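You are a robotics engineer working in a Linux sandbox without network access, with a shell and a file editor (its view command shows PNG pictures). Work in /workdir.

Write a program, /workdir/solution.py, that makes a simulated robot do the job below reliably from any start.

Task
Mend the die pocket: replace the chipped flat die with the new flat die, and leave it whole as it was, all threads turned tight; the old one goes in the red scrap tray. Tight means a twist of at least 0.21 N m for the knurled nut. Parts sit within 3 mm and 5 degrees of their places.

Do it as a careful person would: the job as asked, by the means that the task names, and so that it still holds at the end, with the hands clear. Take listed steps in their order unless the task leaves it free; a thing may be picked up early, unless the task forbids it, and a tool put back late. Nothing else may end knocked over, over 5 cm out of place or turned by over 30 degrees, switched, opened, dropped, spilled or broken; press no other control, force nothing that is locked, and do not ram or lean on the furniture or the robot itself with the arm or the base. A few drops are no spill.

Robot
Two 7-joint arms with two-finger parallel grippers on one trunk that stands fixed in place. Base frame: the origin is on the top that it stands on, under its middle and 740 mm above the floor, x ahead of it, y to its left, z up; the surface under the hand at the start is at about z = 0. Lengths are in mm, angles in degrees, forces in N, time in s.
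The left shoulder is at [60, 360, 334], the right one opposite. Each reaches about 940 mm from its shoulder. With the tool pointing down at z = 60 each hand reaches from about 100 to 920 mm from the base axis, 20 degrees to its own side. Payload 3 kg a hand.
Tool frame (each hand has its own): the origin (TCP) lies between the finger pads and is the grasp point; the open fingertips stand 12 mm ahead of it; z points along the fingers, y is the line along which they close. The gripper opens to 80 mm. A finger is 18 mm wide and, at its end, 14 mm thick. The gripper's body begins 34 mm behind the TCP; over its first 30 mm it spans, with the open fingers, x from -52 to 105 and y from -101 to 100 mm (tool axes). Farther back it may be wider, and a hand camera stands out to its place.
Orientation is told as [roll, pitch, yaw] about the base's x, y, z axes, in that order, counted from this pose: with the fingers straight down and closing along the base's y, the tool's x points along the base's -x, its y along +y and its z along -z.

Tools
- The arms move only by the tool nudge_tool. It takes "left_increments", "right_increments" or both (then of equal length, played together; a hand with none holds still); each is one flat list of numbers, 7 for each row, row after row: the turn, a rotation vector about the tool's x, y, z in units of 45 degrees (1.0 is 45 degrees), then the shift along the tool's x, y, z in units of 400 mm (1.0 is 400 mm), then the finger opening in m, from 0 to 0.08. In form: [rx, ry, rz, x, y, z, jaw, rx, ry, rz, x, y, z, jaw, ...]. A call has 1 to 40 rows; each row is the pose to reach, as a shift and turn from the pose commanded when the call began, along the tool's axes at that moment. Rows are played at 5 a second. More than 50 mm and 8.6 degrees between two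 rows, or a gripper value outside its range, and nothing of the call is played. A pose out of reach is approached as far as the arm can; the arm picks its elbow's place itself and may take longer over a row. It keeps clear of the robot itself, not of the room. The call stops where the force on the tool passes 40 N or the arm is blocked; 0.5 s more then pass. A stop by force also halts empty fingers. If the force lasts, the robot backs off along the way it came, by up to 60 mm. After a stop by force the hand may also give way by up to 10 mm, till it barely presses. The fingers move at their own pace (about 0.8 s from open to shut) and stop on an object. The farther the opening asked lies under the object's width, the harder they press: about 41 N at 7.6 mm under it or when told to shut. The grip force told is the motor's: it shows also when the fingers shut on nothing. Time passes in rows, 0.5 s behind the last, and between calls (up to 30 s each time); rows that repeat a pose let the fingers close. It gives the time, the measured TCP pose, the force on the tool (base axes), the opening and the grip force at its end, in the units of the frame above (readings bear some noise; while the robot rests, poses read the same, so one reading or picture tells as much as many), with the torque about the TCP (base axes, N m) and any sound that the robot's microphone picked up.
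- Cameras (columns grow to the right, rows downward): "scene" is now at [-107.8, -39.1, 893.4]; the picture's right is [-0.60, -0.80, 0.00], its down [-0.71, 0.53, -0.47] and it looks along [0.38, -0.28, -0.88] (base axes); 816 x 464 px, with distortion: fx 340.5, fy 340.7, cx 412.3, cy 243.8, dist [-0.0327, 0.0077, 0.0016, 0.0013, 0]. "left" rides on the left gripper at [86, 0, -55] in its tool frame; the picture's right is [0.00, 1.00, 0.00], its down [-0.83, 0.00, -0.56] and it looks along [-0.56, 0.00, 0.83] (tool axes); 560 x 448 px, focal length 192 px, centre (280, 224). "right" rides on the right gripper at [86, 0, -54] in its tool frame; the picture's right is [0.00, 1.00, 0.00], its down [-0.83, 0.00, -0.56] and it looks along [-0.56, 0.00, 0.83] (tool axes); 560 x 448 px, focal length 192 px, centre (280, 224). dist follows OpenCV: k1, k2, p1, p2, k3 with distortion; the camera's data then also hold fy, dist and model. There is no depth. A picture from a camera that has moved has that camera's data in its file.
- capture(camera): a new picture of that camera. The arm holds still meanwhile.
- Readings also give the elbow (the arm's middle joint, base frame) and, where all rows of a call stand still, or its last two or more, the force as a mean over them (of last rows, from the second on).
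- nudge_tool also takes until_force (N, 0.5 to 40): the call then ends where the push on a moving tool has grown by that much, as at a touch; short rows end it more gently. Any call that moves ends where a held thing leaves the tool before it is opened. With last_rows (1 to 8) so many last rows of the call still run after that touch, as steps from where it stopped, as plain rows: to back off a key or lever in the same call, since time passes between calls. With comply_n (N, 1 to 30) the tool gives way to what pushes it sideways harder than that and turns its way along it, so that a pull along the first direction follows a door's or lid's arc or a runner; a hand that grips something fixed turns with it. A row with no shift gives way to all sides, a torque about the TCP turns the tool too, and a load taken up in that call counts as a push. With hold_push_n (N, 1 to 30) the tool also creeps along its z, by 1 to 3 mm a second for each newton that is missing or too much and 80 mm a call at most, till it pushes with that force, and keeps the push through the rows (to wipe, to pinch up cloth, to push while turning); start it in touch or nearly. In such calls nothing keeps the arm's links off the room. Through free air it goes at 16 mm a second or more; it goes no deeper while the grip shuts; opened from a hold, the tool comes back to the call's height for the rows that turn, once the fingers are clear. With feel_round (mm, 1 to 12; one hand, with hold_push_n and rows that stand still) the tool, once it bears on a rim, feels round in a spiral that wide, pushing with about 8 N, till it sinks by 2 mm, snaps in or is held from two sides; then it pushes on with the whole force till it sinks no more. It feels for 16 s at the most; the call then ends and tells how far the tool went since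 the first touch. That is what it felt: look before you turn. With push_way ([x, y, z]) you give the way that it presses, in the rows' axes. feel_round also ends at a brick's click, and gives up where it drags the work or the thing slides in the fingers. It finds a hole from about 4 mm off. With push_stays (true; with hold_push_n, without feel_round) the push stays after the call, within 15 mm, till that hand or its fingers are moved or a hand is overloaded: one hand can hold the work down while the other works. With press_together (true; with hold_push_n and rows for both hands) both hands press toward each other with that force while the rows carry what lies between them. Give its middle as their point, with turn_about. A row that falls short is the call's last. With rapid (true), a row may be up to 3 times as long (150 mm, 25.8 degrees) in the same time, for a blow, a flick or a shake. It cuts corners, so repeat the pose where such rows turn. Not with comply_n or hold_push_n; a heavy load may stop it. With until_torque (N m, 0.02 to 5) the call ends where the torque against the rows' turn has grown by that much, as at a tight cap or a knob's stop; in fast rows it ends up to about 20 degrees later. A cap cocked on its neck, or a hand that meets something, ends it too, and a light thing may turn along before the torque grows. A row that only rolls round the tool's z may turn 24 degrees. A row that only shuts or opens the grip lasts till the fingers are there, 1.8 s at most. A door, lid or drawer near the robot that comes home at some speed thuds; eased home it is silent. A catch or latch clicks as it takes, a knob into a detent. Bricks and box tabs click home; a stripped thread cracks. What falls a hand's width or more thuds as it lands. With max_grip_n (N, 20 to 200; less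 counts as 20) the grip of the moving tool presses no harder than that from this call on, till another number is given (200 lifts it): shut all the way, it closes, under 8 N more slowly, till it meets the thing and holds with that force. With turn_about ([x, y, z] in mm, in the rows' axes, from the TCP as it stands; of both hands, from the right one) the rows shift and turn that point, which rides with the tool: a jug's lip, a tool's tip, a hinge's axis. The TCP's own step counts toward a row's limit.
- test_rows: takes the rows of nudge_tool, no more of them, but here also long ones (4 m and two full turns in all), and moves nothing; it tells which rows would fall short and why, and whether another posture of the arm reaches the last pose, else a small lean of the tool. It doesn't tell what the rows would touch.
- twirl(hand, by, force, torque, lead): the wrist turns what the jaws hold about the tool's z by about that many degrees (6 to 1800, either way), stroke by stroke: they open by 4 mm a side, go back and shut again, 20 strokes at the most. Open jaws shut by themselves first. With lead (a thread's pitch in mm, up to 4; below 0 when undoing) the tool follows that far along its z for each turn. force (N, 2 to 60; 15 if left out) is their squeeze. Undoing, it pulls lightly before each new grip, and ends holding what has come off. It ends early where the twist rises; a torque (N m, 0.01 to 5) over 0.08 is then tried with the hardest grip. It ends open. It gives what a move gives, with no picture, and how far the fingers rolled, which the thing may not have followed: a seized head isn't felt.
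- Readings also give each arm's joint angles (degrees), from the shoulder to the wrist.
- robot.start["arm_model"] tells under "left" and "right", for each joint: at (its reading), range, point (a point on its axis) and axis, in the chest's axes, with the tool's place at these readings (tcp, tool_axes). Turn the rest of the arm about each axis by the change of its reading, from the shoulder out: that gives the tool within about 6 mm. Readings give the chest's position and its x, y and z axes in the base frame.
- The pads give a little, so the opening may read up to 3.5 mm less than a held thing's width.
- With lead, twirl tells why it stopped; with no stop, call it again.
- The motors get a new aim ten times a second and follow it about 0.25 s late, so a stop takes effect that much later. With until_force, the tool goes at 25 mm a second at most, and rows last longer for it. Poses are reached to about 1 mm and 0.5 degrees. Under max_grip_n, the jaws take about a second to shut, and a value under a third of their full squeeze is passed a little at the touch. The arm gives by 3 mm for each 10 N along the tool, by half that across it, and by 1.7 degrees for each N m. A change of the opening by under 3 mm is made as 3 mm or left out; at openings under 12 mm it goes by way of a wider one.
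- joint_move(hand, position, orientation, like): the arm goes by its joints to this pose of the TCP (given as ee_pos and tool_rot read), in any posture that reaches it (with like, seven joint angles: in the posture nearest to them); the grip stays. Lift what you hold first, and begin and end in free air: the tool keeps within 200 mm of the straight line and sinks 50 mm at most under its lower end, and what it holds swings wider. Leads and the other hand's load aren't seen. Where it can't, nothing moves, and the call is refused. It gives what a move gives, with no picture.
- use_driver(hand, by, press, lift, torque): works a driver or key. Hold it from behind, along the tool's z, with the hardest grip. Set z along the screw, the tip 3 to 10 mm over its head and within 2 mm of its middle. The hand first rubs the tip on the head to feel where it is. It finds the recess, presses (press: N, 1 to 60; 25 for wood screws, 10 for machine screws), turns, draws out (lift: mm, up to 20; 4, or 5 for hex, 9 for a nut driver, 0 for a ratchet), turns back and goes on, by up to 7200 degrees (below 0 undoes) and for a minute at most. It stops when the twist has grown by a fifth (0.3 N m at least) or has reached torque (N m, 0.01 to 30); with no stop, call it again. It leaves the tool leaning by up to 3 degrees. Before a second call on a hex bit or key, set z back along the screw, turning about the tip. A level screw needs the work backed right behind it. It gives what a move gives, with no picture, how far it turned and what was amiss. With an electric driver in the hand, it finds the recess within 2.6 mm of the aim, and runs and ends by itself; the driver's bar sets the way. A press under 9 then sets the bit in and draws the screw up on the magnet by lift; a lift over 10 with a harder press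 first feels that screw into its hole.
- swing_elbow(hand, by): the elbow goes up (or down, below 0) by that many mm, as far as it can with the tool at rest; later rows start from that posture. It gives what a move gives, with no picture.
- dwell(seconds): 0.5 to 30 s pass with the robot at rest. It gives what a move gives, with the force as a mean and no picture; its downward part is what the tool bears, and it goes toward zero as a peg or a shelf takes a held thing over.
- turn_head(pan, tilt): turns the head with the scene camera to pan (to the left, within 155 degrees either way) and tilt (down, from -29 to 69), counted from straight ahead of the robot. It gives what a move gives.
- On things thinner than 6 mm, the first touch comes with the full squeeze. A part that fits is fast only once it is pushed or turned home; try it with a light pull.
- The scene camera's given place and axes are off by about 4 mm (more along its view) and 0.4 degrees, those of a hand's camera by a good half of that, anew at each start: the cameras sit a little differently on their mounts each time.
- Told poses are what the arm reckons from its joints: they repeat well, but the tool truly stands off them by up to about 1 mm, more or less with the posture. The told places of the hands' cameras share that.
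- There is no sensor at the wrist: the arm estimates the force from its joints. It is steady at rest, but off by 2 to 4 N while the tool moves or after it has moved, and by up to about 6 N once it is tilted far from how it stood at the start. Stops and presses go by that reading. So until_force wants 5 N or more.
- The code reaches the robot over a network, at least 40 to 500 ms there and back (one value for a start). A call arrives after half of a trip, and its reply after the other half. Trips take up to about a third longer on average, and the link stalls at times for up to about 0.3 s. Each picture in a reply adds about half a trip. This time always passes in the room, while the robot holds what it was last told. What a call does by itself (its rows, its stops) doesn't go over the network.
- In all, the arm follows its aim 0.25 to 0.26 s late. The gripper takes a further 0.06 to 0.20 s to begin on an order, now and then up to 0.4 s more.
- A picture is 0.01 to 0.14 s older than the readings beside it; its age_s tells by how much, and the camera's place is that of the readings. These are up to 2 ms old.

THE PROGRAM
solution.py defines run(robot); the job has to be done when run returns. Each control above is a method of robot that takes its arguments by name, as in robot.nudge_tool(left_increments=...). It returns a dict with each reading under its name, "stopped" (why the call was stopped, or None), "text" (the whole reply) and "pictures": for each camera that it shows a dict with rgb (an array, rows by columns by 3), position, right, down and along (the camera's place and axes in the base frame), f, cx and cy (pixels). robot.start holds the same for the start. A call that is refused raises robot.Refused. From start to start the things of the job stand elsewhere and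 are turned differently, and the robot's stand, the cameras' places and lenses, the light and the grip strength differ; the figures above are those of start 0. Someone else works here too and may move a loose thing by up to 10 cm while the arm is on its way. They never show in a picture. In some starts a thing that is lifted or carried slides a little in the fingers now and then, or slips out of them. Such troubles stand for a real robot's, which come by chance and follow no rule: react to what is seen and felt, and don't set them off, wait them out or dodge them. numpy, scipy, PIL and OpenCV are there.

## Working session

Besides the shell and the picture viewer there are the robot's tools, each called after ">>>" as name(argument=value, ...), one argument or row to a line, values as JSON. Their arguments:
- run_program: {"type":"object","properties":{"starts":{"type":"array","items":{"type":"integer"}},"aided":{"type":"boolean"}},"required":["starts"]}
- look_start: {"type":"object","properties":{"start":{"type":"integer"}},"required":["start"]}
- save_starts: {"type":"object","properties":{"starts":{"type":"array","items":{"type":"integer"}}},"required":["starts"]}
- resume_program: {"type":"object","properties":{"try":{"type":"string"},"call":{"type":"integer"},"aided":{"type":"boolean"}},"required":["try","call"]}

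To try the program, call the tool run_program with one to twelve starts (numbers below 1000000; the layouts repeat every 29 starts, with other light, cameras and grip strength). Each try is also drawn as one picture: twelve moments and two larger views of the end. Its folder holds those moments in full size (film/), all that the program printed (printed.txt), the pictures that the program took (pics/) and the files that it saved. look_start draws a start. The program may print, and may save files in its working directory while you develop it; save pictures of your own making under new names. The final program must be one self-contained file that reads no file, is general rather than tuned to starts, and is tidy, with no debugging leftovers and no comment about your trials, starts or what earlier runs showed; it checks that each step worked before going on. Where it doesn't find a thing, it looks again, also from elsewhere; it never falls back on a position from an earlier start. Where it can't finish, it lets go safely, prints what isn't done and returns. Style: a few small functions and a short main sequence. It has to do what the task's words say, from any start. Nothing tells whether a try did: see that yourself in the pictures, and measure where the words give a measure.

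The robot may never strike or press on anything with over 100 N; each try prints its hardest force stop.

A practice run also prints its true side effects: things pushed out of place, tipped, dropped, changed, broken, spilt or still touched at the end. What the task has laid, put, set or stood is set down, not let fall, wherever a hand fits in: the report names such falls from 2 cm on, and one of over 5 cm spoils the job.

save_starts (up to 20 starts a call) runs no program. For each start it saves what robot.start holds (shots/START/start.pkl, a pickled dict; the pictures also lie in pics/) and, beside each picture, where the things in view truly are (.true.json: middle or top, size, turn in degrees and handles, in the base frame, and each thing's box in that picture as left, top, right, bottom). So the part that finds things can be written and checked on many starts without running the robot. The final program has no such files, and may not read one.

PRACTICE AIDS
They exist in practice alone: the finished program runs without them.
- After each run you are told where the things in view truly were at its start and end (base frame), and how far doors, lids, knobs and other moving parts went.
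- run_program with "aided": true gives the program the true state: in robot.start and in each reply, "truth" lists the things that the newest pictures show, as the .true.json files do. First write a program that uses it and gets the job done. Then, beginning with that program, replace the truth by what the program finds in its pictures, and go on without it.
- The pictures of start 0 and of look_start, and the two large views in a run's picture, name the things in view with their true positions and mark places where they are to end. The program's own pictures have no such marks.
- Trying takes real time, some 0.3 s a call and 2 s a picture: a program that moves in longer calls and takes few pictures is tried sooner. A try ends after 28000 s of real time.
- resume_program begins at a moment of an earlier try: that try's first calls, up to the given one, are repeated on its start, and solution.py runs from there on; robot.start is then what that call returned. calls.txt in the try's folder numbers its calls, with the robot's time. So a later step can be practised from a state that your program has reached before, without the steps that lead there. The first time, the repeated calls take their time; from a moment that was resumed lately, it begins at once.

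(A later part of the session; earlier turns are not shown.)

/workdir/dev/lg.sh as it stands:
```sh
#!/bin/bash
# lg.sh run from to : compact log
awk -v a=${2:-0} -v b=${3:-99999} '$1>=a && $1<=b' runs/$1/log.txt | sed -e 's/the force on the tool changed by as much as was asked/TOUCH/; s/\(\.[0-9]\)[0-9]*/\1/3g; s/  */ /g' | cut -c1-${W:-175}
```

```bash
cd /workdir && cat src/4_arm.py src/2_vision.py
```

```text
# ---------------------------------------------------------------- moving

TOOL = np.array((-1, 1, -1))        # turns a vector of a hand's frame into its tool frame
HUB = np.array((290, 0))            # open air that both hands reach at any turn of the wrist
CAMERA = frame(-85.7, 0, 54.8, 90, 0, 145.8)    # on the hand, give or take its mount
HOVER = 42                          # height from which a part is approached


class Arm:
    """One arm with its gripper and its camera."""

    def __init__(self, robot, side, bench):
        self.robot, self.side, self.bench, self.sign = robot, side, bench, 1 if side == 'left' else -1
        self.base = np.array(robot.start['arm_model'][side]['point'][0][:2])
        self.camera, self.mount_give = CAMERA, (2, 2, 4, .3, .3, .3)
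        self.load, self.load_gap = None, 0
        self.due = None             # where the load is first looked for if it slips out
        self.balked = False         # whether the load would not go into its place as it is held
        self.snags = []             # poses at which the hand was held up
        self.note(robot.start)
        self.jaw = min(self.gap, 80)

    def note(self, reply):
        self.pose = frame(*reply[self.side + '_ee_pos'], *reply[self.side + '_tool_rot'][::-1])
        self.gap, self.joints = reply[self.side + '_finger_gap'], reply[self.side + '_joint angles']

    def look(self):
        picture = self.robot.capture(camera=self.side)['pictures'][self.side]
        return View(picture, self.pose @ self.camera, self.pose, self.gap)

    def polar(self, poses):
        """Reach and bearing from the arm's base, height, the wrist's turn from mid-range, pitch and roll."""
        x, y = (poses[..., :2, 3] - self.base).T
        bearing, yaw, pitch, roll = np.degrees([
            np.arctan2(y, x), np.arctan2(poses[..., 1, 0], poses[..., 0, 0]),
            -np.arcsin(poses[..., 2, 0].clip(-1, 1)), np.arctan2(poses[..., 2, 1], poses[..., 2, 2])])
        return np.array([np.hypot(x, y), bearing, poses[..., 2, 3], wrap(yaw - bearing + 45 * self.sign), pitch, roll]).T

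    def pose_at(self, reach, bearing, z, wrist, pitch=0, roll=0):
        place = self.base + reach * np.array([np.cos(np.radians(bearing)), np.sin(np.radians(bearing))])
        return frame(*place, z, wrist + bearing - 45 * self.sign, pitch, roll)

    def upright(self, place, z, wrist):
        return self.pose_at(*self.polar(frame(*place, z))[:3], wrist)

    def between(self, start, end, shift=40, turn=7):
        """Steps from one pose to another that swing about the base and never wind the wrist past its stop."""
        start, end = self.polar(start), self.polar(end)
        change = end - start
        length = np.linalg.norm([change[0], np.radians(change[1]) * max(start[0], end[0]), change[2]])
        angle = abs(change[1] + change[3]) + np.hypot(*change[4:])
        count = int(max(length / shift, angle / turn)) + 1
        return [self.pose_at(*(start + change * (k + 1) / count)) for k in range(count)]

    def along(self, route, shift, turn):
        return [pose for start, end in zip(route, route[1:]) for pose in self.between(start, end, shift, turn)]

    def lifted(self, pose, level, share=0):
        """The pose at this level at least, and that share of the way to the hub."""
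        place, hub = self.polar(pose), self.polar(frame(*HUB))
        return self.pose_at(*(place + share * (hub - place))[:2], max(level, place[2] - 1), *place[3:])

    def pole_gap(self, poses, place):
        """How far the gripper's body, a bar crossed by the camera's bracket, is from an upright pole."""
        pole = np.c_[np.tile(place, (len(poses), 1)), poses[:, 2, 3] + 60]
        x, y, _ = placed(np.linalg.inv(poses), pole[:, None])[:, 0].T
        return np.min([np.hypot((abs(x - middle) - a).clip(0), (abs(y) - b).clip(0))
                       for middle, a, b in ((0, 28, 100), (-26, 78, 28))], axis=0)

    def strain(self, poses):
        """How awkward each pose is: near, far, twisted, behind the mast, by the robot or low at the wrist. 100 is hopeless."""
        poses = np.reshape(poses, (-1, 4, 4))
        reach, bearing, height, wrist, _, _ = self.polar(poses @ frame(z=170)).T
        ahead = self.polar(poses)[:, 0] - reach
        room = np.minimum(self.pole_gap(poses, self.base * (1, -1)) - 93, self.pole_gap(poses, (0, 0)) - 30)
        excess = np.array([(340 - reach) / 75, (reach + (ahead - 50).clip(0) - 700) / 100, (abs(wrist) - 110) / 52,
                           (-self.sign * bearing - 82) / 13, (60 - room) / 65, (145 + ahead / 2 - height) / 50])
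        snags = sum(np.abs(relative(snag, poses) - np.eye(4))[:, :3].dot((60, 60, 60, 1)).max(1) < 40 for snag in self.snags)
        return 100 * (excess.clip(0) ** 2).max(0) + 35 * snags

    def room(self, poses, jaw, *left_out):
        """For each pose, how far the hand stays from the table and the things on it."""
        return clearance(poses, hand_boxes(jaw), self.bench.obstacles(self.load, *left_out))

    def rows(self, poses):
        steps = relative(self.pose, np.array(poses))
        turns = Rotation.from_matrix(steps[:, :3, :3]).as_rotvec(degrees=True)
        for before, turn in zip(turns, turns[1:]):      # keep counting past half a turn
            axis = turn / (np.linalg.norm(turn) + 1e-9)
            turn += 360 * axis * np.round((before - turn) @ axis / 360)
        rows = np.c_[turns * TOOL / 45, steps[:, :3, 3] * TOOL / 400, np.full(len(poses), self.jaw / 1000)]
        return {self.side + '_increments': rows.ravel().tolist()}

    def is_clear(self, *route):
        carried = hand_boxes(self.jaw) + (boxes(self.load.offset, self.load.solids[:1]) if self.load else [])
        return clearance(self.along(route, 20, 15), carried, self.bench.obstacles(self.load)).min() > 8

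    def gate(self, pose, level):
        """Where the way from a pose reaches the level: straight above it, or slanting away if the robot is close."""
        straight, slanted = self.lifted(pose, level), self.lifted(pose, level, .2)
        return slanted if self.strain(straight) > 50 and self.is_clear(pose, slanted) else straight

    def route(self, goal, *further):
        """Poses that lead up, over everything and down to the goal, or None if the arm cannot follow them."""
        for level, via_hub in product((125, 180, 240), (False, True)):
            level = level if via_hub else max(level, goal[2, 3], self.pose[2, 3] - 1)
            route = [self.gate(pose, level) for pose in (self.pose, goal)]
            route[1:1] = [self.lifted(pose, level, 1) for pose in (self.pose, goal) if via_hub]
            if self.is_clear(*route):
                if self.follows(self.along([self.pose, *route, goal, *further], 250, 60)):
                    return [*route, goal]
                if via_hub:
                    break
        return None

    def follows(self, poses):
        try:
            return 'every row is in reach' in self.robot.test_rows(**self.rows(poses))['text']
        except self.robot.Refused:
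            return False

    def play(self, poses, **options):
        """Run through the poses. Tells whether a touch that the options ask for ended the run."""
        try:
            reply = self.robot.nudge_tool(**self.rows(poses), **options)
        except self.robot.Refused as refusal:
            raise Mishap(refusal) from refusal
        self.note(reply)
        stop = reply['stopped'] or ''
        if self.load and (self.gap < self.load_gap - 5 or 'left the tool' in stop):
            part, self.load = self.load, None
            part.place(self.due)
            part.fell = True
            raise Mishap(f'the {part.name} slipped out of the fingers')
        if 'asked' in stop or 'feel_round' in options:
            return True
        if stop or self.miss(poses[-1]) > 7:
            if "robot's body" in reply['text']:     # give the forearm more room round the mast
                self.note(self.robot.swing_elbow(hand=self.side, by=-50))
            raise self.snag(stop or 'the hand does not get there')
        return False

    def miss(self, pose):
        """How far the hand is from the pose, in mm or half degrees."""
        miss = relative(pose, self.pose)
        return max(*abs(miss[:3, 3]), 2 * np.degrees(Rotation.from_matrix(miss[:3, :3]).magnitude()))

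    def snag(self, reason):
        self.snags.append(self.pose)
        return Mishap(reason)

    def move(self, goal, slack=0, **options):
        if self.miss(goal) < slack:
            return False
        while len(poses := self.between(self.pose, goal)) > 30:
            self.play(poses[:25])
        return self.play(poses, **options)

    def descend(self, goal):
        if self.move(goal, 2, until_force=10):
            raise self.snag('the hand met something on its way down')

    def lower(self, goal):
        """Go down a little past the goal, slowly at the end, or until the load bears. The fingers keep off the table."""
        past = np.clip(clearance(goal, hand_boxes(self.gap), self.bench.fixtures[:1])[0] - 1, 0, 3)
        self.play(self.between(self.pose, raised(goal, 4)) + [raised(goal, z) for z in np.linspace(3, -past, 7)], until_force=6)

    def roll(self, jaw, angle):
        """Set the jaws, then turn the hand anticlockwise about its own axis."""
        self.jaw, turns = jaw, np.linspace(0, angle, int(abs(angle) / 23) + 2)
        self.play([self.pose @ frame(yaw=turn) for turn in turns])

    def twist(self, angle, torque):
        """Turn what is between the jaws clockwise by the angle at most. Tells whether the twist rose to the torque."""
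        reply = self.robot.twirl(hand=self.side, by=angle, force=40, torque=torque, lead=PITCH)
        self.note(reply)
        return 'rose to the torque' in (reply['stopped'] or '')

    def press(self, poses, force, **options):
        """Run through the poses while pressing straight down."""
        self.play(poses, hold_push_n=force, push_way=(-self.pose[2, :3] * TOOL).tolist(), **options)

    def travel(self, goal):
        route = self.route(goal)
        if route is None:
            raise Mishap('the hand finds no way there')
        for pose in route[:-1]:
            self.move(pose, 3)
        self.descend(goal)

    def unwind(self):
        """Over many moves the shoulder's joints may wind up against each other; set them straight in open air."""
        if abs(self.joints[2]) > 60:
            self.travel(self.upright(HUB, 260, 0))
            straight = [-self.sign * self.polar(self.pose)[1], 0, 0, 140, 0, 50, self.joints[6]]
            with suppress(self.robot.Refused):
                self.note(self.robot.joint_move(hand=self.side, position=self.pose[:3, 3].tolist(),
                                                orientation=[0, 0, float(yaw_of(self.pose))], like=straight))

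    def set_jaw(self, jaw):
        self.jaw = min(jaw, 80)
        self.play([self.pose] * 2)

    def park(self):
        """Swing out to the side, clear of the table and of the other arm."""
        self.travel(self.pose_at(480, 90 * self.sign, 400, 45 * self.sign))

# ---------------------------------------------------------------- seeing

def classify(rgb):
    """Each pixel's colour class, white-balanced on the wooden table."""
    image = cv2.GaussianBlur(np.float32(rgb), (0, 0), .7) + 4
    tint, wood_tint = np.log(image[..., ::2] / image[..., 1:2]), np.array([.21, -.33])
    off = np.linalg.norm(tint - wood_tint, axis=2)
    wood = np.median(image[off <= max(.17, off.min())], axis=0)
    red, blue = np.moveaxis(tint - np.log(wood[::2] / wood[1]) + wood_tint, 2, 0)
    tests = [blue - red > .22, (red > .45) & (blue > -.4), blue < -.62, red - blue > .3, image[..., 1] > .62 * wood[1]]
    return np.uint8(np.select(tests, [BLUE, RED, YELLOW, WOOD, GREY], DARK))


def read(image, pixels):
    """The image's values at sub-pixel places; zero outside it."""
    places = np.float32(pixels).reshape(-1, pixels.shape[-2], 2)
    return cv2.remap(image, places, None, cv2.INTER_LINEAR).reshape(pixels.shape[:-1] + image.shape[2:])


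def told_pose(picture):
    pose = frame(*picture['position'])
    pose[:3, :3] = Rotation.from_matrix(np.c_[picture['right'], picture['down'], picture['along']]).as_matrix()
    return pose


class View:
    """A picture and the place it was taken from."""

    def __init__(self, picture, pose, hand=None, jaw=None):
        rgb, self.pose = picture['rgb'], pose
        self.focal, self.centre = picture['f'], np.array([picture['cx'], picture['cy']]) - .5
        if 'dist' in picture:
            lens = np.array([[self.focal, 0, self.centre[0]], [0, self.focal, self.centre[1]], [0, 0, 1]])
            rgb = cv2.undistort(rgb, lens, np.array(picture['dist'], float))
        self.tones = cv2.GaussianBlur(16 * np.sqrt(np.float32(rgb) + 10), (0, 0), .7)
        self.colours = classify(rgb)
        self.open = np.ones(rgb.shape[:2], np.uint8)
        if hand is not None:        # the gripper's body and fingers hide a part of the picture
            self.open[-58:] = 0
            for box in hand_boxes(jaw)[:4]:
                self.open[self.shadow(placed(hand @ box.pose, CORNERS * box.half), 2)] = 0

    def project(self, points, mount=np.eye(4)):
        seen = placed(np.linalg.inv(self.pose @ mount), points)
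        return np.clip(seen[..., :2] / np.maximum(seen[..., 2:], 1) * self.focal + self.centre, -5000, 5000)

    def unproject(self, pixels, heights):
        rays = np.c_[(pixels - self.centre) / self.focal, np.ones(len(pixels))] @ self.pose[:3, :3].T
        return self.pose[:3, 3] + rays * ((heights - self.pose[2, 3]) / np.minimum(rays[:, 2], -.01))[:, None]

    def shadow(self, points, margin=0):
        """The pixels that the hull of these points covers."""
        mask, hull = np.zeros_like(self.open), cv2.convexHull(np.int32(self.project(points).round()))
        cv2.fillConvexPoly(mask, hull, 1)
        if margin:
            cv2.polylines(mask, [hull], True, 1, 2 * margin)
        return mask > 0

    def expected(self, solids):
        """For each pixel, the colours that these boxes may give it."""
        colours = np.zeros_like(self.open)
        for pose, half, colour in solids:
            colours[self.shadow(placed(pose, CORNERS * half), 2)] |= colour
        return colours

    def face(self, pose, thing, shape):
        """The middle of the thing's top face at two pixels to the mm, or None if it is turned away."""
        eye = relative(pose, self.pose)[:3, 3]
        if eye[2] - thing.half[2] < .25 * np.linalg.norm(eye):
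            return None
        y, x = (np.indices(shape) - (np.array(shape)[:, None, None] - 1) / 2) / 2
        return read(self.tones, self.project(placed(pose, np.dstack([x, y, 0 * x + thing.half[2] + .8]))))[..., 1].copy()


def blocked(points, eye, solids):
    """For each box and point, whether the box stands between the point and the eye."""
    back = np.linalg.inv([pose for pose, _, _ in solids])
    half = np.array([half for _, half, _ in solids])[:, None] - .2
    start = placed(back, points)
    ray = placed(back, eye[None]) - start + 1e-9
    a, b = (-half - start) / ray, (half - start) / ray
    return np.minimum(a, b).max(axis=2).clip(0) < np.maximum(a, b).min(axis=2).clip(None, 1)


def match_edges(view, thing, pose, others, mount, reach):
    """The thing's visible edge points, each with its normal in the picture and the nearest real edge."""
    points, eye = placed(pose, thing.edges[:, 0]), (view.pose @ mount)[:3, 3]
    faces = thing.edges[:, 1:] @ pose[:3, :3].T
    facing = np.einsum('nfk,nk->nf', faces, eye - points) > 0
    hidden = blocked(points, eye, boxes(pose, thing.solids) + others)
    hidden[thing.owners, np.arange(len(points))] = False
    pixels = view.project(points, mount)
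    seen = facing.any(1) & (thing.creases | ~facing.all(1)) & ~hidden.any(0) & (read(view.open, pixels) > 0)
    along = view.project(points + .1 * np.cross(faces[:, 0], faces[:, 1]), mount) - pixels
    normals = along[:, ::-1] * (1, -1) / (np.linalg.norm(along, axis=1, keepdims=True) + 1e-9)
    steps = np.arange(-reach - .75, reach + .8, .25)
    profile = read(view.tones, pixels[:, None] + steps[:, None] * normals[:, None])
    slope, steps = np.linalg.norm(profile[:, 4:] - profile[:, :-4], axis=2), steps[3:-3]
    peaks = (slope[:, 1:-1] >= slope[:, :-2]) & (slope[:, 1:-1] > slope[:, 2:])
    strength = slope[:, 1:-1] * peaks * np.exp(-.5 * (steps / reach) ** 2)
    found = pixels + steps[strength.argmax(1), None] * normals
    weight = np.clip(strength.max(1) / 25, 0, 1) * (strength.max(1) > 6)
    return thing.edges[seen, 0], normals[seen], found[seen], weight[seen]


Fit = namedtuple('Fit', 'quality pose mount')


def refine(thing, views, others, guess, give, axes=np.eye(3), mount_give=(0,) * 6):
    """Fit the thing's edges to the pictures. give says how far the guess may be off along and about axes."""
    give, state = np.r_[give, mount_give], np.zeros(12)

    def unpack(state):
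        return nudged(guess, (state * give)[:6], axes), nudged(np.eye(4), (state * give)[6:])

    def misses(state):
        pose, mount = unpack(state)
        return np.concatenate([((view.project(placed(pose, points), mount) - found) * normals).sum(1)
                               for view, (points, normals, found, _) in zip(views, matches)])

    for reach in (20, 14, 10, 7, 5, 4, 3, 2, 1.5)[0 if give[0] > 5 else 3:]:
        matches = [match_edges(view, thing, unpack(state)[0], others, unpack(state)[1], reach) for view in views]
        strength = np.concatenate([match[3] for match in matches])
        if len(strength) < 15:
            return Fit(0, guess, np.eye(4))
        miss = misses(state)
        slopes = np.array([misses(state + .01 * step) - miss for step in np.eye(12)]).T / .01
        for _ in range(4):
            weight = 80 * len(views) / len(miss) * strength / (1 + (3 * miss / reach) ** 2)
            step = np.linalg.solve(slopes.T * weight @ slopes + np.eye(12), slopes.T * weight @ miss + state)
            state, miss = state - step, miss - slopes @ step
    pose, mount = unpack(state)
    return Fit(np.mean((strength > 0) & (abs(miss) < 1)) * colour_match(thing, views, others, pose), pose, mount)


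def colour_match(thing, views, others, pose):
    """The share of the thing's outline that has its colours. A half is enough, and sides may mirror the table."""
    corners, right, wrong, unsure = placed(pose, CORNERS * thing.half * .85), 0, 0, 0
    for view in views:
        area, top = (view.shadow(points) & (view.open > 0) for points in (corners, corners[corners[:, 2].argsort()[4:]]))
        own = view.colours & thing.colours > 0
        odd = area & ~own & (view.colours & view.expected(others) & (METAL | YELLOW) == 0)
        mirrored = odd & ~top & (view.colours == WOOD) & (thing.colours & GREY > 0)
        right, wrong, unsure = right + np.sum(area & own), wrong + np.sum(odd & ~mirrored), unsure + mirrored.sum() / 5
    return min(1, (2 * right + unsure) / max(right + wrong + unsure, 1))


FACE_POINTS = np.array([[np.roll([1, (2 * n + 1) / 34 - 1, (2 * (21 * n % 34) + 1) / 34 - 1], k)
                         for n in range(34)] for k in range(3)])


def covered(view, image, poses, half):
    """For each pose and each of the three faces that a box shows, the image summed over it, in square mm."""
    eye = placed(np.linalg.inv(poses), view.pose[None, :3, 3])[:, 0]
    areas = abs(eye) / np.linalg.norm(eye, axis=1, keepdims=True) * 4 * half.prod() / half
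    points = (FACE_POINTS * (half * np.sign(eye))[:, None, None]).reshape(len(poses), -1, 3)
    return read(image, view.project(placed(poses, points))).reshape(len(poses), 3, 34, -1).mean(2) * areas[..., None]


def bulky(mask, radius):
    """The parts of the mask that are wide enough for a disc of this radius."""
    core = cv2.distanceTransform(np.uint8(mask), cv2.DIST_L2, 3) > radius
    return cv2.distanceTransform(np.uint8(~core), cv2.DIST_L2, 3) < 1.2 * radius


def search(thing, views, others, on_table, lying):
    """Three poses, the best first, that cover patches of the thing's colours which no other thing accounts for.

    The thing is taken to be lying on the table, or else to lean anyhow.
    """
    random, inner, outer, seeds, taken = np.random.default_rng(0), [], [], [], []
    for view in views:
        odd = (view.colours & (view.expected(others) | WOOD) == 0) & (view.open > 0)
        own = odd & (view.colours & thing.colours > 0)
        bare = ~own & (view.colours & (WOOD | BLUE | RED) > 0) & (view.open > 0)
        own &= ~bulky(odd, 1.5 * thing.half[1:].sum() * view.focal / view.pose[2, 3])
        inner.append(np.float32(np.dstack([1. * own + odd - .1 * bare, -.9 * bare])))
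        outer.append(np.float32(odd))
        chance = own.ravel() + 1e-9
        picks = random.choice(len(chance), 4000 // len(views), p=chance / chance.sum())
        poses = nudged(np.array(RESTS)[random.integers(3 if thing.loose else 1, size=len(picks))],
                       np.outer(random.uniform(0, 360, len(picks)), (0, 0, 0, 0, 0, 1)))
        heights = thing.depth(poses) + (0 if lying else random.uniform(0, 70, len(picks)))
        poses[:, :3, 3] = view.unproject(np.c_[picks % own.shape[1], picks // own.shape[1]], heights)
        seeds.append(poses)
    for _ in range(3):
        poses, give = np.vstack(seeds), np.array((1, 1, 0, 0, 0, 2) if lying else (1, 1, 1, 2, 2, 2))
        for spread in (7, 6, 5, 4, 3, 2, 1.5, 1, .7, .5):
            within = sum(covered(view, image, poses, thing.half) for view, image in zip(views, inner))
            around = sum(covered(view, image, poses, thing.half + 9) for view, image in zip(views, outer))
            scores = (within[..., 0] + within[..., 1] * poses[:, 2, :3] ** 2 - around[..., 0]).sum(1)   # sides mirror
            middles = poses[:, :3, 3]
            barred = [np.linalg.norm(middles - place, axis=1) < 2 * thing.half[0] for place in taken]
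            scores[np.any([middles[:, 2] < thing.depth(poses) - 2, ~on_table(middles), *barred], axis=0)] = -np.inf
            best = poses[np.argsort(-scores)[:40]]
            poses = np.vstack([best, nudged(np.repeat(best, 25, 0), random.normal(size=(1000, 6)) * give * spread)])
        taken.append(best[0, :3, 3])
        yield best[0]


def dark_lines(picture, line):
    dark = cv2.morphologyEx(picture, cv2.MORPH_BLACKHAT, np.ones((4 * line + 1,) * 2, np.uint8))
    return dark - cv2.GaussianBlur(dark, (0, 0), line)


def shows_mark(thing, views, pose):
    """1 if the thing's mark is seen where this pose puts it, -1 if it is missing there, 0 if that cannot be seen."""
    if thing.mark is None:
        return 0
    faces = [view.face(pose @ twin, thing, np.add(thing.mark.picture.shape, (8, 16)))
             for view in views for twin in thing.twins]
    matches = [cv2.matchTemplate(dark_lines(face, thing.mark.line), dark_lines(*thing.mark), cv2.TM_CCOEFF_NORMED).max()
               for face in faces if face is not None]
    return np.sign(max(matches, default=.6) - .6)
```

```bash
cd /workdir && cat dev/ev.sh; cat dev/p_drops.py; ls dev; W=200 dev/ev.sh 038_start57 520 900 | head -120
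```

```text
#!/bin/bash
# ev.sh run from to : log without tests, level travel and all but the best of each batch of fits
W=${W:-215} /workdir/dev/lg.sh $1 $2 $3 | grep -v 'test:' | python3 -c "
import sys,re
best=None
def flush():
    global best
    if best: print(best[1],end='')
    best=None
for l in sys.stdin:
    m=re.match(r'\s*(\d+) \d+ fit (.*?) views (\[.*?\]) q ([\d.]+)',l)
    if m:
        key=m.group(2)+m.group(3); q=float(m.group(4))
        if best and best[2]!=key: flush()
        if not best or q>best[0]: best=(q,l,key)
        continue
    flush()
    if re.search(r'move . \d+ (\{.until_force.: 10\} )?\[[-\d.]+, [-\d.]+, (1[278]\d|2[34]\d|39\d|40\d)\.',l) and 'stopped' not in l and 'reach' not in l: continue
    print(re.sub(r'\{.until_force.: (\d+)\}',r'uf\1',l).replace('; the commanded pose','|'),end='')
flush()"

# dev only: let go of carried parts now and then, to practise the recovery
_move = Arm.move
_rng = None
class _D: n = 0; last = None
def move(self, goal, slack=0, **options):
    global _rng
    if _rng is None: _rng = np.random.default_rng(int(abs(self.robot.start['pictures']['scene']['rgb'].astype(int).sum())) % 100000)
    far = np.linalg.norm((goal - self.pose)[:2, 3]) > 100 and self.pose[2, 3] > 115
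    if self.load and far and _D.n < DROPS and self.load is not _D.last and _rng.uniform() < CHANCE.get(self.load.name, .3):
        _D.n += 1; _D.last = self.load
        poses = self.between(self.pose, goal)[:28]; k = _rng.integers(1, len(poses) + 1)
        lean = np.r_[0, 0, 0, _rng.normal(size=2).clip(-1.5, 1.5) * 20 * (_rng.uniform() < .7), 0]
        end = nudged(raised(poses[k - 1], 10), lean)
        if self.strain(end) > 60 or self.room(end, 40) < 15: end = poses[k - 1]
        path = self.between(self.pose, end, 40, 6)
        if len(path) < 36 and self.follows(path):
            rows = self.rows(path + [end] * 4); r = np.reshape(rows[self.side + '_increments'], (-1, 7))
            r[max(len(path) - 1, 0):-2, 6] = (self.gap + 14) / 1000
            print('DROP', self.load.name, _fmt(end))
            self.note(self.robot.nudge_tool(**{self.side + '_increments': r.ravel().tolist()}))
            self.play([self.pose] * 3)
    return _move(self, goal, slack, **options)
Arm.move = move
DROPS, CHANCE = 3, {'nut': .3, 'clamp': .25, 'new die': .6, 'chipped die': .3}
__pycache__
a.py
b.py
build.sh
cls.py
ed.py
ev.sh
fitgeo.py
fitgeo2.py
harness.py
lg.sh
lib.py
m0.png
m1.png
mount2.npy
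o1.txt
ortho.py
p_cal.py
p_data.py
p_drag.py
p_drops.py
p_hand.py
p_off.py
p_pitch.py
p_post.py
p_self.py
p_touch.py
p_tq.py
q.py
sheet.py
short.sh
show.py
sim.py
sim2.py
sim3.py
stats.py
t42.py
t_basin.py
t_cal.py
t_die.py
t_dim.py
t_end.py
t_find.py
t_mark.py
t_mark2.py
t_scene.py
tv.py
vis0.py
 533 654 move l 3 uf10 [34.6, -228.8, 87.8] [-19.8, -30.1, -90.3] F [0.5, -0.1, -0.4] Mz 0.1 gap 0.0 31.5 J 111 28 -18 123 99 24 -90 
 534 657 move l 8 uf6 [33.5, -228.6, 52.4] [-20.3, -30.1, -90.0] F [-0.7, -1.0, 1.8] Mz 0.1 gap 0.0 30.9 J 111 34 -18 121 105 26 -96 stopped in row 2 (left hand): TOUCH; the commanded p
 535 661 move l 26 {'hold_push_n': 10, 'push_way': [0.5015107371594574, 0.30015187180487823, 0.8]} [-14.3, -203.9, 52.4] [-19.7, -30.1, -90.1] F [0.3, -2.3, 1.1] Mz 0.0 gap 0.0 31.3 J 100 31 0 123 113
 535 661 PRINT Trying again: stopped in row 18 (left hand): the arm was blocked (hand on something outside)| is now the measured one.
 535 661 BACK_OFF new die
 536 662 move l 2 [-14.3, -204.2, 93.9] [-19.7, -30.1, -90.0] F [-1.4, -1.2, 0.1] Mz 0.0 gap 0.0 31.1 J 99 25 2 126 104 14 -95 
 537 663 move l 2 [-14.3, -204.3, 94.7] [-19.7, -30.2, -90.1] F [-1.7, -1.4, 0.0] Mz 0.0 gap 28.0 0.2 J 99 25 2 126 104 14 -95 
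 538 663 fit new die views [70] q 0.20 (65.5 -234.9 17.0 | 157.3 -0.0 180.0) moved [0.6 5.5 0. ] ERR [ 49.5 -19.9 -0. ] yaw 178.3 tilt 0 
 538 663 FIND new die (-14.3 -204.3 94.7 | -90.1 -30.2 -19.7)
 569 695 fit new die views [71, 72, 73, 74] q 0.59 (15.9 -215.2 17.0 | -21.1 0.0 -0.0) moved [6.9 0.2 0. ] ERR [-0.1 -0.2 -0. ] yaw -0.1 tilt 0 
 569 695 CHOOSE_GRIP new die die pocket
 569 695 DRAG new die
 653 738 move l 1 uf10 [16.2, -215.2, 87.4] [-20.1, -15.0, -75.1] F [-0.9, -1.5, 1.8] Mz 0.2 gap 0.0 31.9 J 63 30 32 132 23 3 -12 
 654 740 move l 8 uf6 [15.7, -215.4, 51.9] [-20.0, -15.0, -75.1] F [1.9, 0.1, 1.7] Mz 0.1 gap 0.0 31.8 J 64 36 30 131 22 -1 -14 stopped in row 3 (left hand): TOUCH| n
 655 743 move l 12 {'hold_push_n': 10, 'push_way': [0.2588190451025208, 0.33036608954935215, 0.9]} [4.4, -209.5, 49.6] [-11.0, -8.3, -74.6] F [0.0, -1.1, 0.2] Mz -0.0 gap 0.0 31.8 J 76 32 18 129 -4 10
 655 743 PRINT Trying again: stopped in row 9 (left hand): the arm was blocked (hand on something outside)| is now the measured one.
 655 743 BACK_OFF new die
 656 744 move l 2 [6.1, -210.0, 68.5] [-11.1, -8.7, -74.5] F [0.4, -1.5, 1.8] Mz -0.0 gap 0.0 32.0 J 74 29 19 130 -4 11 18 stopped in row 2 (left hand): the arm was blocked| is now 
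 658 747 move l 2 [5.8, -210.0, 68.0] [-11.1, -8.6, -74.5] F [-0.9, -1.0, 1.3] Mz -0.0 gap 28.0 0.0 J 74 30 19 130 -4 11 18 
 659 747 fit new die views [75] q 0.32 (17.2 -211.1 17.0 | -21.1 -0.0 180.0) moved [1.3 4.1 0. ] ERR [11.2 -4.1 -0. ] yaw -1.1 tilt 0 
 659 747 FIND new die (5.8 -210.0 68.0 | -74.5 -8.6 -11.1)
 678 768 fit new die views [76, 77, 78, 79] q 0.64 (5.8 -206.9 17.0 | -20.7 0.0 -0.0) moved [-0.1 0.9 0. ] ERR [-0.2 0.1 -0. ] yaw -0.7 tilt 0 
 678 768 CHOOSE_GRIP new die die pocket
 678 768 DRAG new die
 755 808 move l 1 uf10 [5.4, -206.8, 88.2] [-20.3, -30.0, -104.7] F [0.4, -0.9, 0.0] Mz 0.2 gap 0.0 31.6 J 52 33 44 130 61 7 -84 
 756 810 move l 8 uf6 [6.2, -206.8, 52.4] [-19.7, -29.8, -105.0] F [0.5, -2.2, 0.4] Mz 0.0 gap 0.0 31.6 J 52 40 45 127 63 2 -89 stopped in row 2 (left hand): TOUCH| n
 757 814 move l 15 {'hold_push_n': 10, 'push_way': [0.49697396102755537, 0.29251961975402185, 0.8]} [-8.1, -204.6, 49.8] [-7.8, -12.8, -104.6] F [0.7, -2.1, -0.2] Mz -0.0 gap 0.0 32.0 J 76 32 19 129 4
 757 814 PRINT Trying again: stopped in row 11 (left hand): the arm was blocked (hand on something outside)| is now the measured one.
 757 814 BACK_OFF new die
 758 815 move l 2 [-7.0, -204.4, 61.3] [-8.0, -12.9, -104.6] F [-0.4, -2.1, 1.3] Mz -0.0 gap 0.0 32.2 J 75 30 20 130 4 11 -18 left hand out of reach, approached as far as the arm can: row 1 (row 1: th
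 760 817 move l 2 [-6.7, -205.3, 61.9] [-7.9, -13.0, -104.3] F [0.2, -1.5, -0.5] Mz -0.0 gap 28.0 0.0 J 75 30 20 130 4 11 -18 
 761 817 fit new die views [80] q 0.42 (7.5 -202.5 17.0 | -20.2 -0.0 180.0) moved [1.7 4.4 0. ] ERR [11.5 -3.5 -0. ] yaw -1.2 tilt 0 
 761 817 FIND new die (-6.7 -205.3 61.9 | -104.3 -13.0 -7.9)
 766 820 move l 3 [-2.8, -203.8, 66.0] [-7.8, -13.3, -104.1] F [-2.6, -0.4, 1.1] Mz 0.0 gap 28.0 0.0 J 74 29 20 130 4 10 -18 stopped in row 2 (left hand): the arm was blocked| is no
 766 820 PRINT Trying again: stopped in row 2 (left hand): the arm was blocked| is now the measured one.
 766 820 BACK_OFF new die
 767 821 move l 2 [-3.7, -203.1, 64.9] [-7.9, -12.8, -104.1] F [-1.4, -3.3, 0.1] Mz 0.0 gap 36.0 0.0 J 74 29 20 130 4 11 -18 
 768 822 move l 2 [-3.8, -203.2, 65.2] [-7.9, -12.8, -104.1] F [-0.8, -0.7, -0.9] Mz 0.0 gap 36.0 0.1 J 74 29 20 130 4 11 -18 stopped in row 1 (left hand): the arm was blocked (forearm on the robot's 
 770 824 move l 2 [-3.7, -203.0, 64.8] [-7.9, -12.8, -104.1] F [-0.9, -0.8, -0.8] Mz 0.0 gap 36.0 0.0 J 74 29 20 130 4 11 -18 
 771 824 fit new die views [81] q 0.40 (7.2 -202.7 17.0 | -20.2 -0.0 180.0) moved [1.4 4.1 0. ] ERR [11.2 -3.7 -0. ] yaw -1.2 tilt 0 
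 771 824 FIND new die (-3.7 -203.0 64.8 | -104.1 -12.8 -7.9)
 792 850 fit new die views [82, 83, 84, 85] q 0.72 (-4.3 -199.2 17.0 | -19.1 0.0 0.0) moved [-10. 7.7 0. ] ERR [-0.3 -0.2 -0. ] yaw -0.1 tilt 0 
 792 850 CHOOSE_GRIP new die die pocket
 796 850 DRAG new die
 876 880 move l 1 uf10 [27.5, -209.7, 87.1] [-20.2, -15.1, -89.8] F [-0.3, -0.4, 0.8] Mz 0.2 gap 0.0 32.1 J 55 31 36 131 20 11 -27 
 877 883 move l 8 uf6 [26.6, -209.8, 51.8] [-20.2, -15.1, -90.3] F [-0.3, 0.3, 1.9] Mz 0.1 gap 0.0 32.0 J 56 36 34 130 18 7 -28 stopped in row 2 (left hand): TOUCH| n
 878 886 move l 12 {'hold_push_n': 10, 'push_way': [0.2605045086426483, 0.33337596062497343, 0.9]} [6.6, -205.8, 47.4] [-3.5, -2.9, -89.8] F [3.5, -2.6, 8.1] Mz -0.0 gap 0.0 31.8 J 85 31 9 124 -4 22 7
 879 888 PRINT Trying again: the hand does not get there.
 879 888 BACK_OFF new die
 880 889 move l 2 [5.7, -203.3, 85.1] [-3.7, -2.8, -89.8] F [-0.5, 0.8, -0.9] Mz -0.0 gap 0.0 32.2 J 41 42 52 122 -50 37 37 
 881 890 move l 2 [5.6, -203.4, 85.3] [-3.7, -2.7, -89.8] F [0.1, 1.1, -1.0] Mz -0.0 gap 28.0 0.1 J 41 42 52 122 -50 37 37 
 882 890 fit new die views [86] q 0.41 (-3.5 -196.7 17.0 | -17.9 -0.0 180.0) moved [0.8 2.4 0. ] ERR [17.5 -5.7 -0. ] yaw -0.9 tilt 0 
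 882 890 FIND new die (5.6 -203.4 85.3 | -89.8 -2.7 -3.7)
```

```bash
cd /workdir && W=200 dev/ev.sh 038_start57 330 533 | head -80; ls runs/038_start57; cat runs/038_start57/printed.txt | head -30
```

```text
 332 525 PRINT DROP chipped die (224.2 -37.0 134.8 | -111.5 0.1 -0.2)
 333 528 move l 6 [224.1, -37.2, 134.8] [-0.1, 0.1, -111.4] F [-0.1, -0.8, 0.9] Mz -0.0 gap 0.0 31.4 J 10 4 57 151 -7 27 -39 
 334 529 move l 3 [224.1, -37.2, 134.8] [-0.1, 0.1, -111.4] F [-0.1, -0.8, 0.9] Mz -0.0 gap 0.0 31.7 J 10 4 57 151 -7 27 -39 
 334 529 PRINT Trying again: the chipped die slipped out of the fingers.
 334 529 BACK_OFF chipped die
 335 530 move l 2 [224.1, -37.2, 134.8] [-0.1, 0.1, -111.4] F [-0.1, -0.8, 1.0] Mz -0.0 gap 28.0 0.0 J 10 4 57 151 -7 27 -39 
 336 530 fit chipped die views [56] q 0.08 (175.3 -86.1 33.0 | -120.6 0.0 0.0) moved [-0.9 1.4 0. ] ERR [ 41.3 -148.1 23. ] yaw 59.4 tilt 90 
 336 530 FIND chipped die (224.1 -37.2 134.8 | -111.4 0.1 -0.1)
 339 536 move l 20 [224.0, -37.8, 134.4] [0.0, -0.3, 22.5] F [-1.3, -1.0, 2.2] Mz -0.1 gap 28.0 0.1 J 22 3 45 151 -6 27 94 
 353 548 fit die pocket views [57, 58, 59, 60] q 0.83 (181.0 -89.8 8.0 | -120.5 0.0 0.0) moved [-0.5 0.3 0. ] ERR [0. 0.2 0. ] yaw -0.5 tilt 0 
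 353 548 fit chipped die views [57, 58, 59, 60] q 0.73 (133.5 62.7 10.0 | -0.2 0.0 90.0) moved [ 1.1 -0.2 0. ] ERR [-0.5 0.7 0. ] yaw 179.8 tilt 90 
 371 569 fit die pocket views [61, 62, 63, 64] q 0.81 (181.5 -90.6 8.0 | -120.3 0.0 0.0) moved [ 0.5 -0.8 0. ] ERR [ 0.5 -0.6 0. ] yaw -0.3 tilt 0 
 371 569 fit chipped die views [61, 62, 63, 64] q 0.84 (133.8 61.9 10.0 | 0.1 0.0 90.0) moved [ 0.3 -0.8 0. ] ERR [-0.2 -0.1 0. ] yaw -179.9 tilt 90 
 373 572 move l 4 [160.3, 45.2, 260.4] [-0.2, 0.1, 17.3] F [-0.1, -1.1, 1.6] Mz -0.2 gap 28.0 0.0 J -80 39 150 162 -22 55 107 
 374 576 move l 18 [290.4, 0.2, 259.6] [-0.2, -0.1, -102.4] F [-0.9, -0.7, -0.2] Mz -0.0 gap 28.0 0.0 J -53 39 113 144 -41 61 -14 
 375 581 JOINT_MOVE [83.6, -16.7, -26.2, 146.7, -9.8, 48.8, -37.5] 
 375 581 CHOOSE_GRIP chipped die scrap tray
 377 581 APPROACH chipped die (133.8 61.9 16.0 | -179.9 0.0 -0.0) 50.0
 379 586 move l 12 [134.1, 61.8, 258.8] [0.0, -0.1, 179.9] F [0.2, -1.3, 0.1] Mz -0.1 gap 50.0 0.0 J 98 -42 -24 166 -19 56 -89 
 380 595 move l 6 uf10 [133.6, 61.9, 58.2] [-0.1, 0.1, -179.7] F [0.4, -1.1, 2.0] Mz -0.0 gap 50.0 0.0 J 105 6 -22 170 24 5 -120 
 381 595 fit chipped die views [65] q 0.83 (133.6 61.2 10.0 | 0.5 0.0 90.0) moved [-0.2 -0.7 0. ] ERR [-0.4 -0.8 0. ] yaw -179.5 tilt 90 
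 382 596 move l 1 [133.6, 62.0, 58.3] [-0.1, 0.0, -179.7] F [0.0, -0.7, 1.5] Mz -0.0 gap 50.0 0.0 J 106 6 -22 170 24 5 -120 
 383 599 move l 2 uf10 [133.8, 60.1, 15.7] [-0.1, 0.0, -179.3] F [-0.4, 0.2, 1.8] Mz 0.0 gap 50.0 0.1 J 79 18 8 165 43 -4 -136 
 384 599 fit chipped die views [66] q 0.62 (133.3 60.8 10.0 | 0.5 0.0 90.0) moved [-0.3 -0.4 0. ] ERR [-0.7 -1.2 0. ] yaw -179.5 tilt 90 
 384 599 LIFT chipped die 34.00000000000001
 385 600 move l 2 [133.7, 60.5, 15.7] [0.3, 0.1, -179.2] F [1.9, -1.8, 1.8] Mz -0.0 gap 34.0 41.0 J 78 18 9 165 44 -4 -136 
 386 604 move l 2 uf22 [134.4, 60.3, 57.8] [0.4, 0.0, -179.2] F [-0.1, 0.1, -3.2] Mz -0.0 gap 34.0 41.2 J 103 6 -19 170 25 5 -121 
 387 604 fit chipped die views [67] q 0.91 (134.1 60.0 52.2 | 0.7 0.8 89.5) moved [ 0.2 -0.3 0.1] ERR [-0.9 -0. 0.2] yaw 179.7 tilt 90 hold (0.3 0.3 -5.6 | 179.9 0.8 89.9)
 387 604 PUT chipped die scrap tray
 392 612 move l 2 uf10 [300.1, 129.8, 62.2] [0.1, 0.7, -89.9] F [0.0, -1.5, -0.9] Mz 0.1 gap 34.0 40.9 J 80 7 -30 166 20 9 -60 
 393 612 fit chipped die views [68] q 0.77 (300.6 129.8 56.8 | 90.0 -0.2 89.9) moved [0.2 0.2 0.3] ERR [ 0.6 -0.2 -0.2] yaw -180.0 tilt 90 hold (0.1 0.5 -5.4 | 179.9 0.5 90.0)
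 393 612 fit scrap tray views [68] q 0.82 (301.7 129.9 13.0 | -90.2 0.0 0.0) moved [ 1.7 -0.1 0. ] ERR [ 1.7 -0.1 0. ] yaw -0.2 tilt 0 
 394 613 move l 1 [300.5, 129.9, 61.4] [0.1, 0.7, -89.8] F [-0.2, -0.1, -2.1] Mz 0.2 gap 34.0 41.3 J 79 8 -29 166 21 9 -60 
 395 617 move l 8 uf6 [302.3, 129.8, 20.1] [-0.2, 0.5, -90.4] F [-0.7, -0.3, -3.1] Mz 0.1 gap 34.0 41.4 J 60 18 -6 161 43 2 -79 stopped in row 8 (left hand): TOUCH| n
 396 619 move l 2 [301.3, 130.7, 20.8] [-0.2, 0.5, -90.4] F [0.4, -2.7, -0.8] Mz 0.0 gap 44.0 0.0 J 60 18 -6 161 43 2 -79 
 397 620 move l 2 [301.4, 130.7, 62.1] [-0.2, 0.5, -90.4] F [0.5, -1.4, 0.9] Mz -0.2 gap 44.0 0.1 J 79 7 -29 166 22 9 -62 
 398 620 fit scrap tray views [69] q 0.66 (301.5 130.1 13.0 | -90.2 0.0 -0.0) moved [-0.3 0.2 0. ] ERR [1.5 0.1 0. ] yaw -0.2 tilt 0 
 398 620 fit chipped die views [69] q 0.91 (302.4 130.3 14.0 | 89.2 0.0 90.0) moved [0.9 0.3 0. ] ERR [ 0.4 0.3 -0. ] yaw -179.8 tilt 90 
 398 620 CHOOSE_GRIP new die die pocket
 398 620 DRAG new die
 533 654 move l 3 uf10 [34.6, -228.8, 87.8] [-19.8, -30.1, -90.3] F [0.5, -0.1, -0.4] Mz 0.1 gap 0.0 31.5 J 111 28 -18 123 99 24 -90 
calls.txt
film
film.png
log.txt
pics
printed.txt
solution.py
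views.pkl
[247] DROP nut (409.9 295.6 125.0 | -100.5 -0.0 0.0)
[249] Trying again: the nut slipped out of the fingers.
[332] DROP chipped die (224.2 -37.0 134.8 | -111.5 0.1 -0.2)
[334] Trying again: the chipped die slipped out of the fingers.
[535] Trying again: stopped in row 18 (left hand): the arm was blocked (hand on something outside); the commanded pose is now the measured one.
[655] Trying again: stopped in row 9 (left hand): the arm was blocked (hand on something outside); the commanded pose is now the measured one.
[757] Trying again: stopped in row 11 (left hand): the arm was blocked (hand on something outside); the commanded pose is now the measured one.
[766] Trying again: stopped in row 2 (left hand): the arm was blocked; the commanded pose is now the measured one.
[879] Trying again: the hand does not get there.
[1352] Trying again: stopped in row 3 (left hand): the force on the tool passed its limit at 40 N (the readings are from after the stop); the commanded pose is now the measured one.
[1392] DROP nut (314.5 26.2 135.0 | -131.9 -6.5 9.1)
[1394] Trying again: the nut slipped out of the fingers.
[1500] The die pocket is mended.
calls 1505 views 143 tests 855 clock 1584 wall 1060 cpu 129
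```

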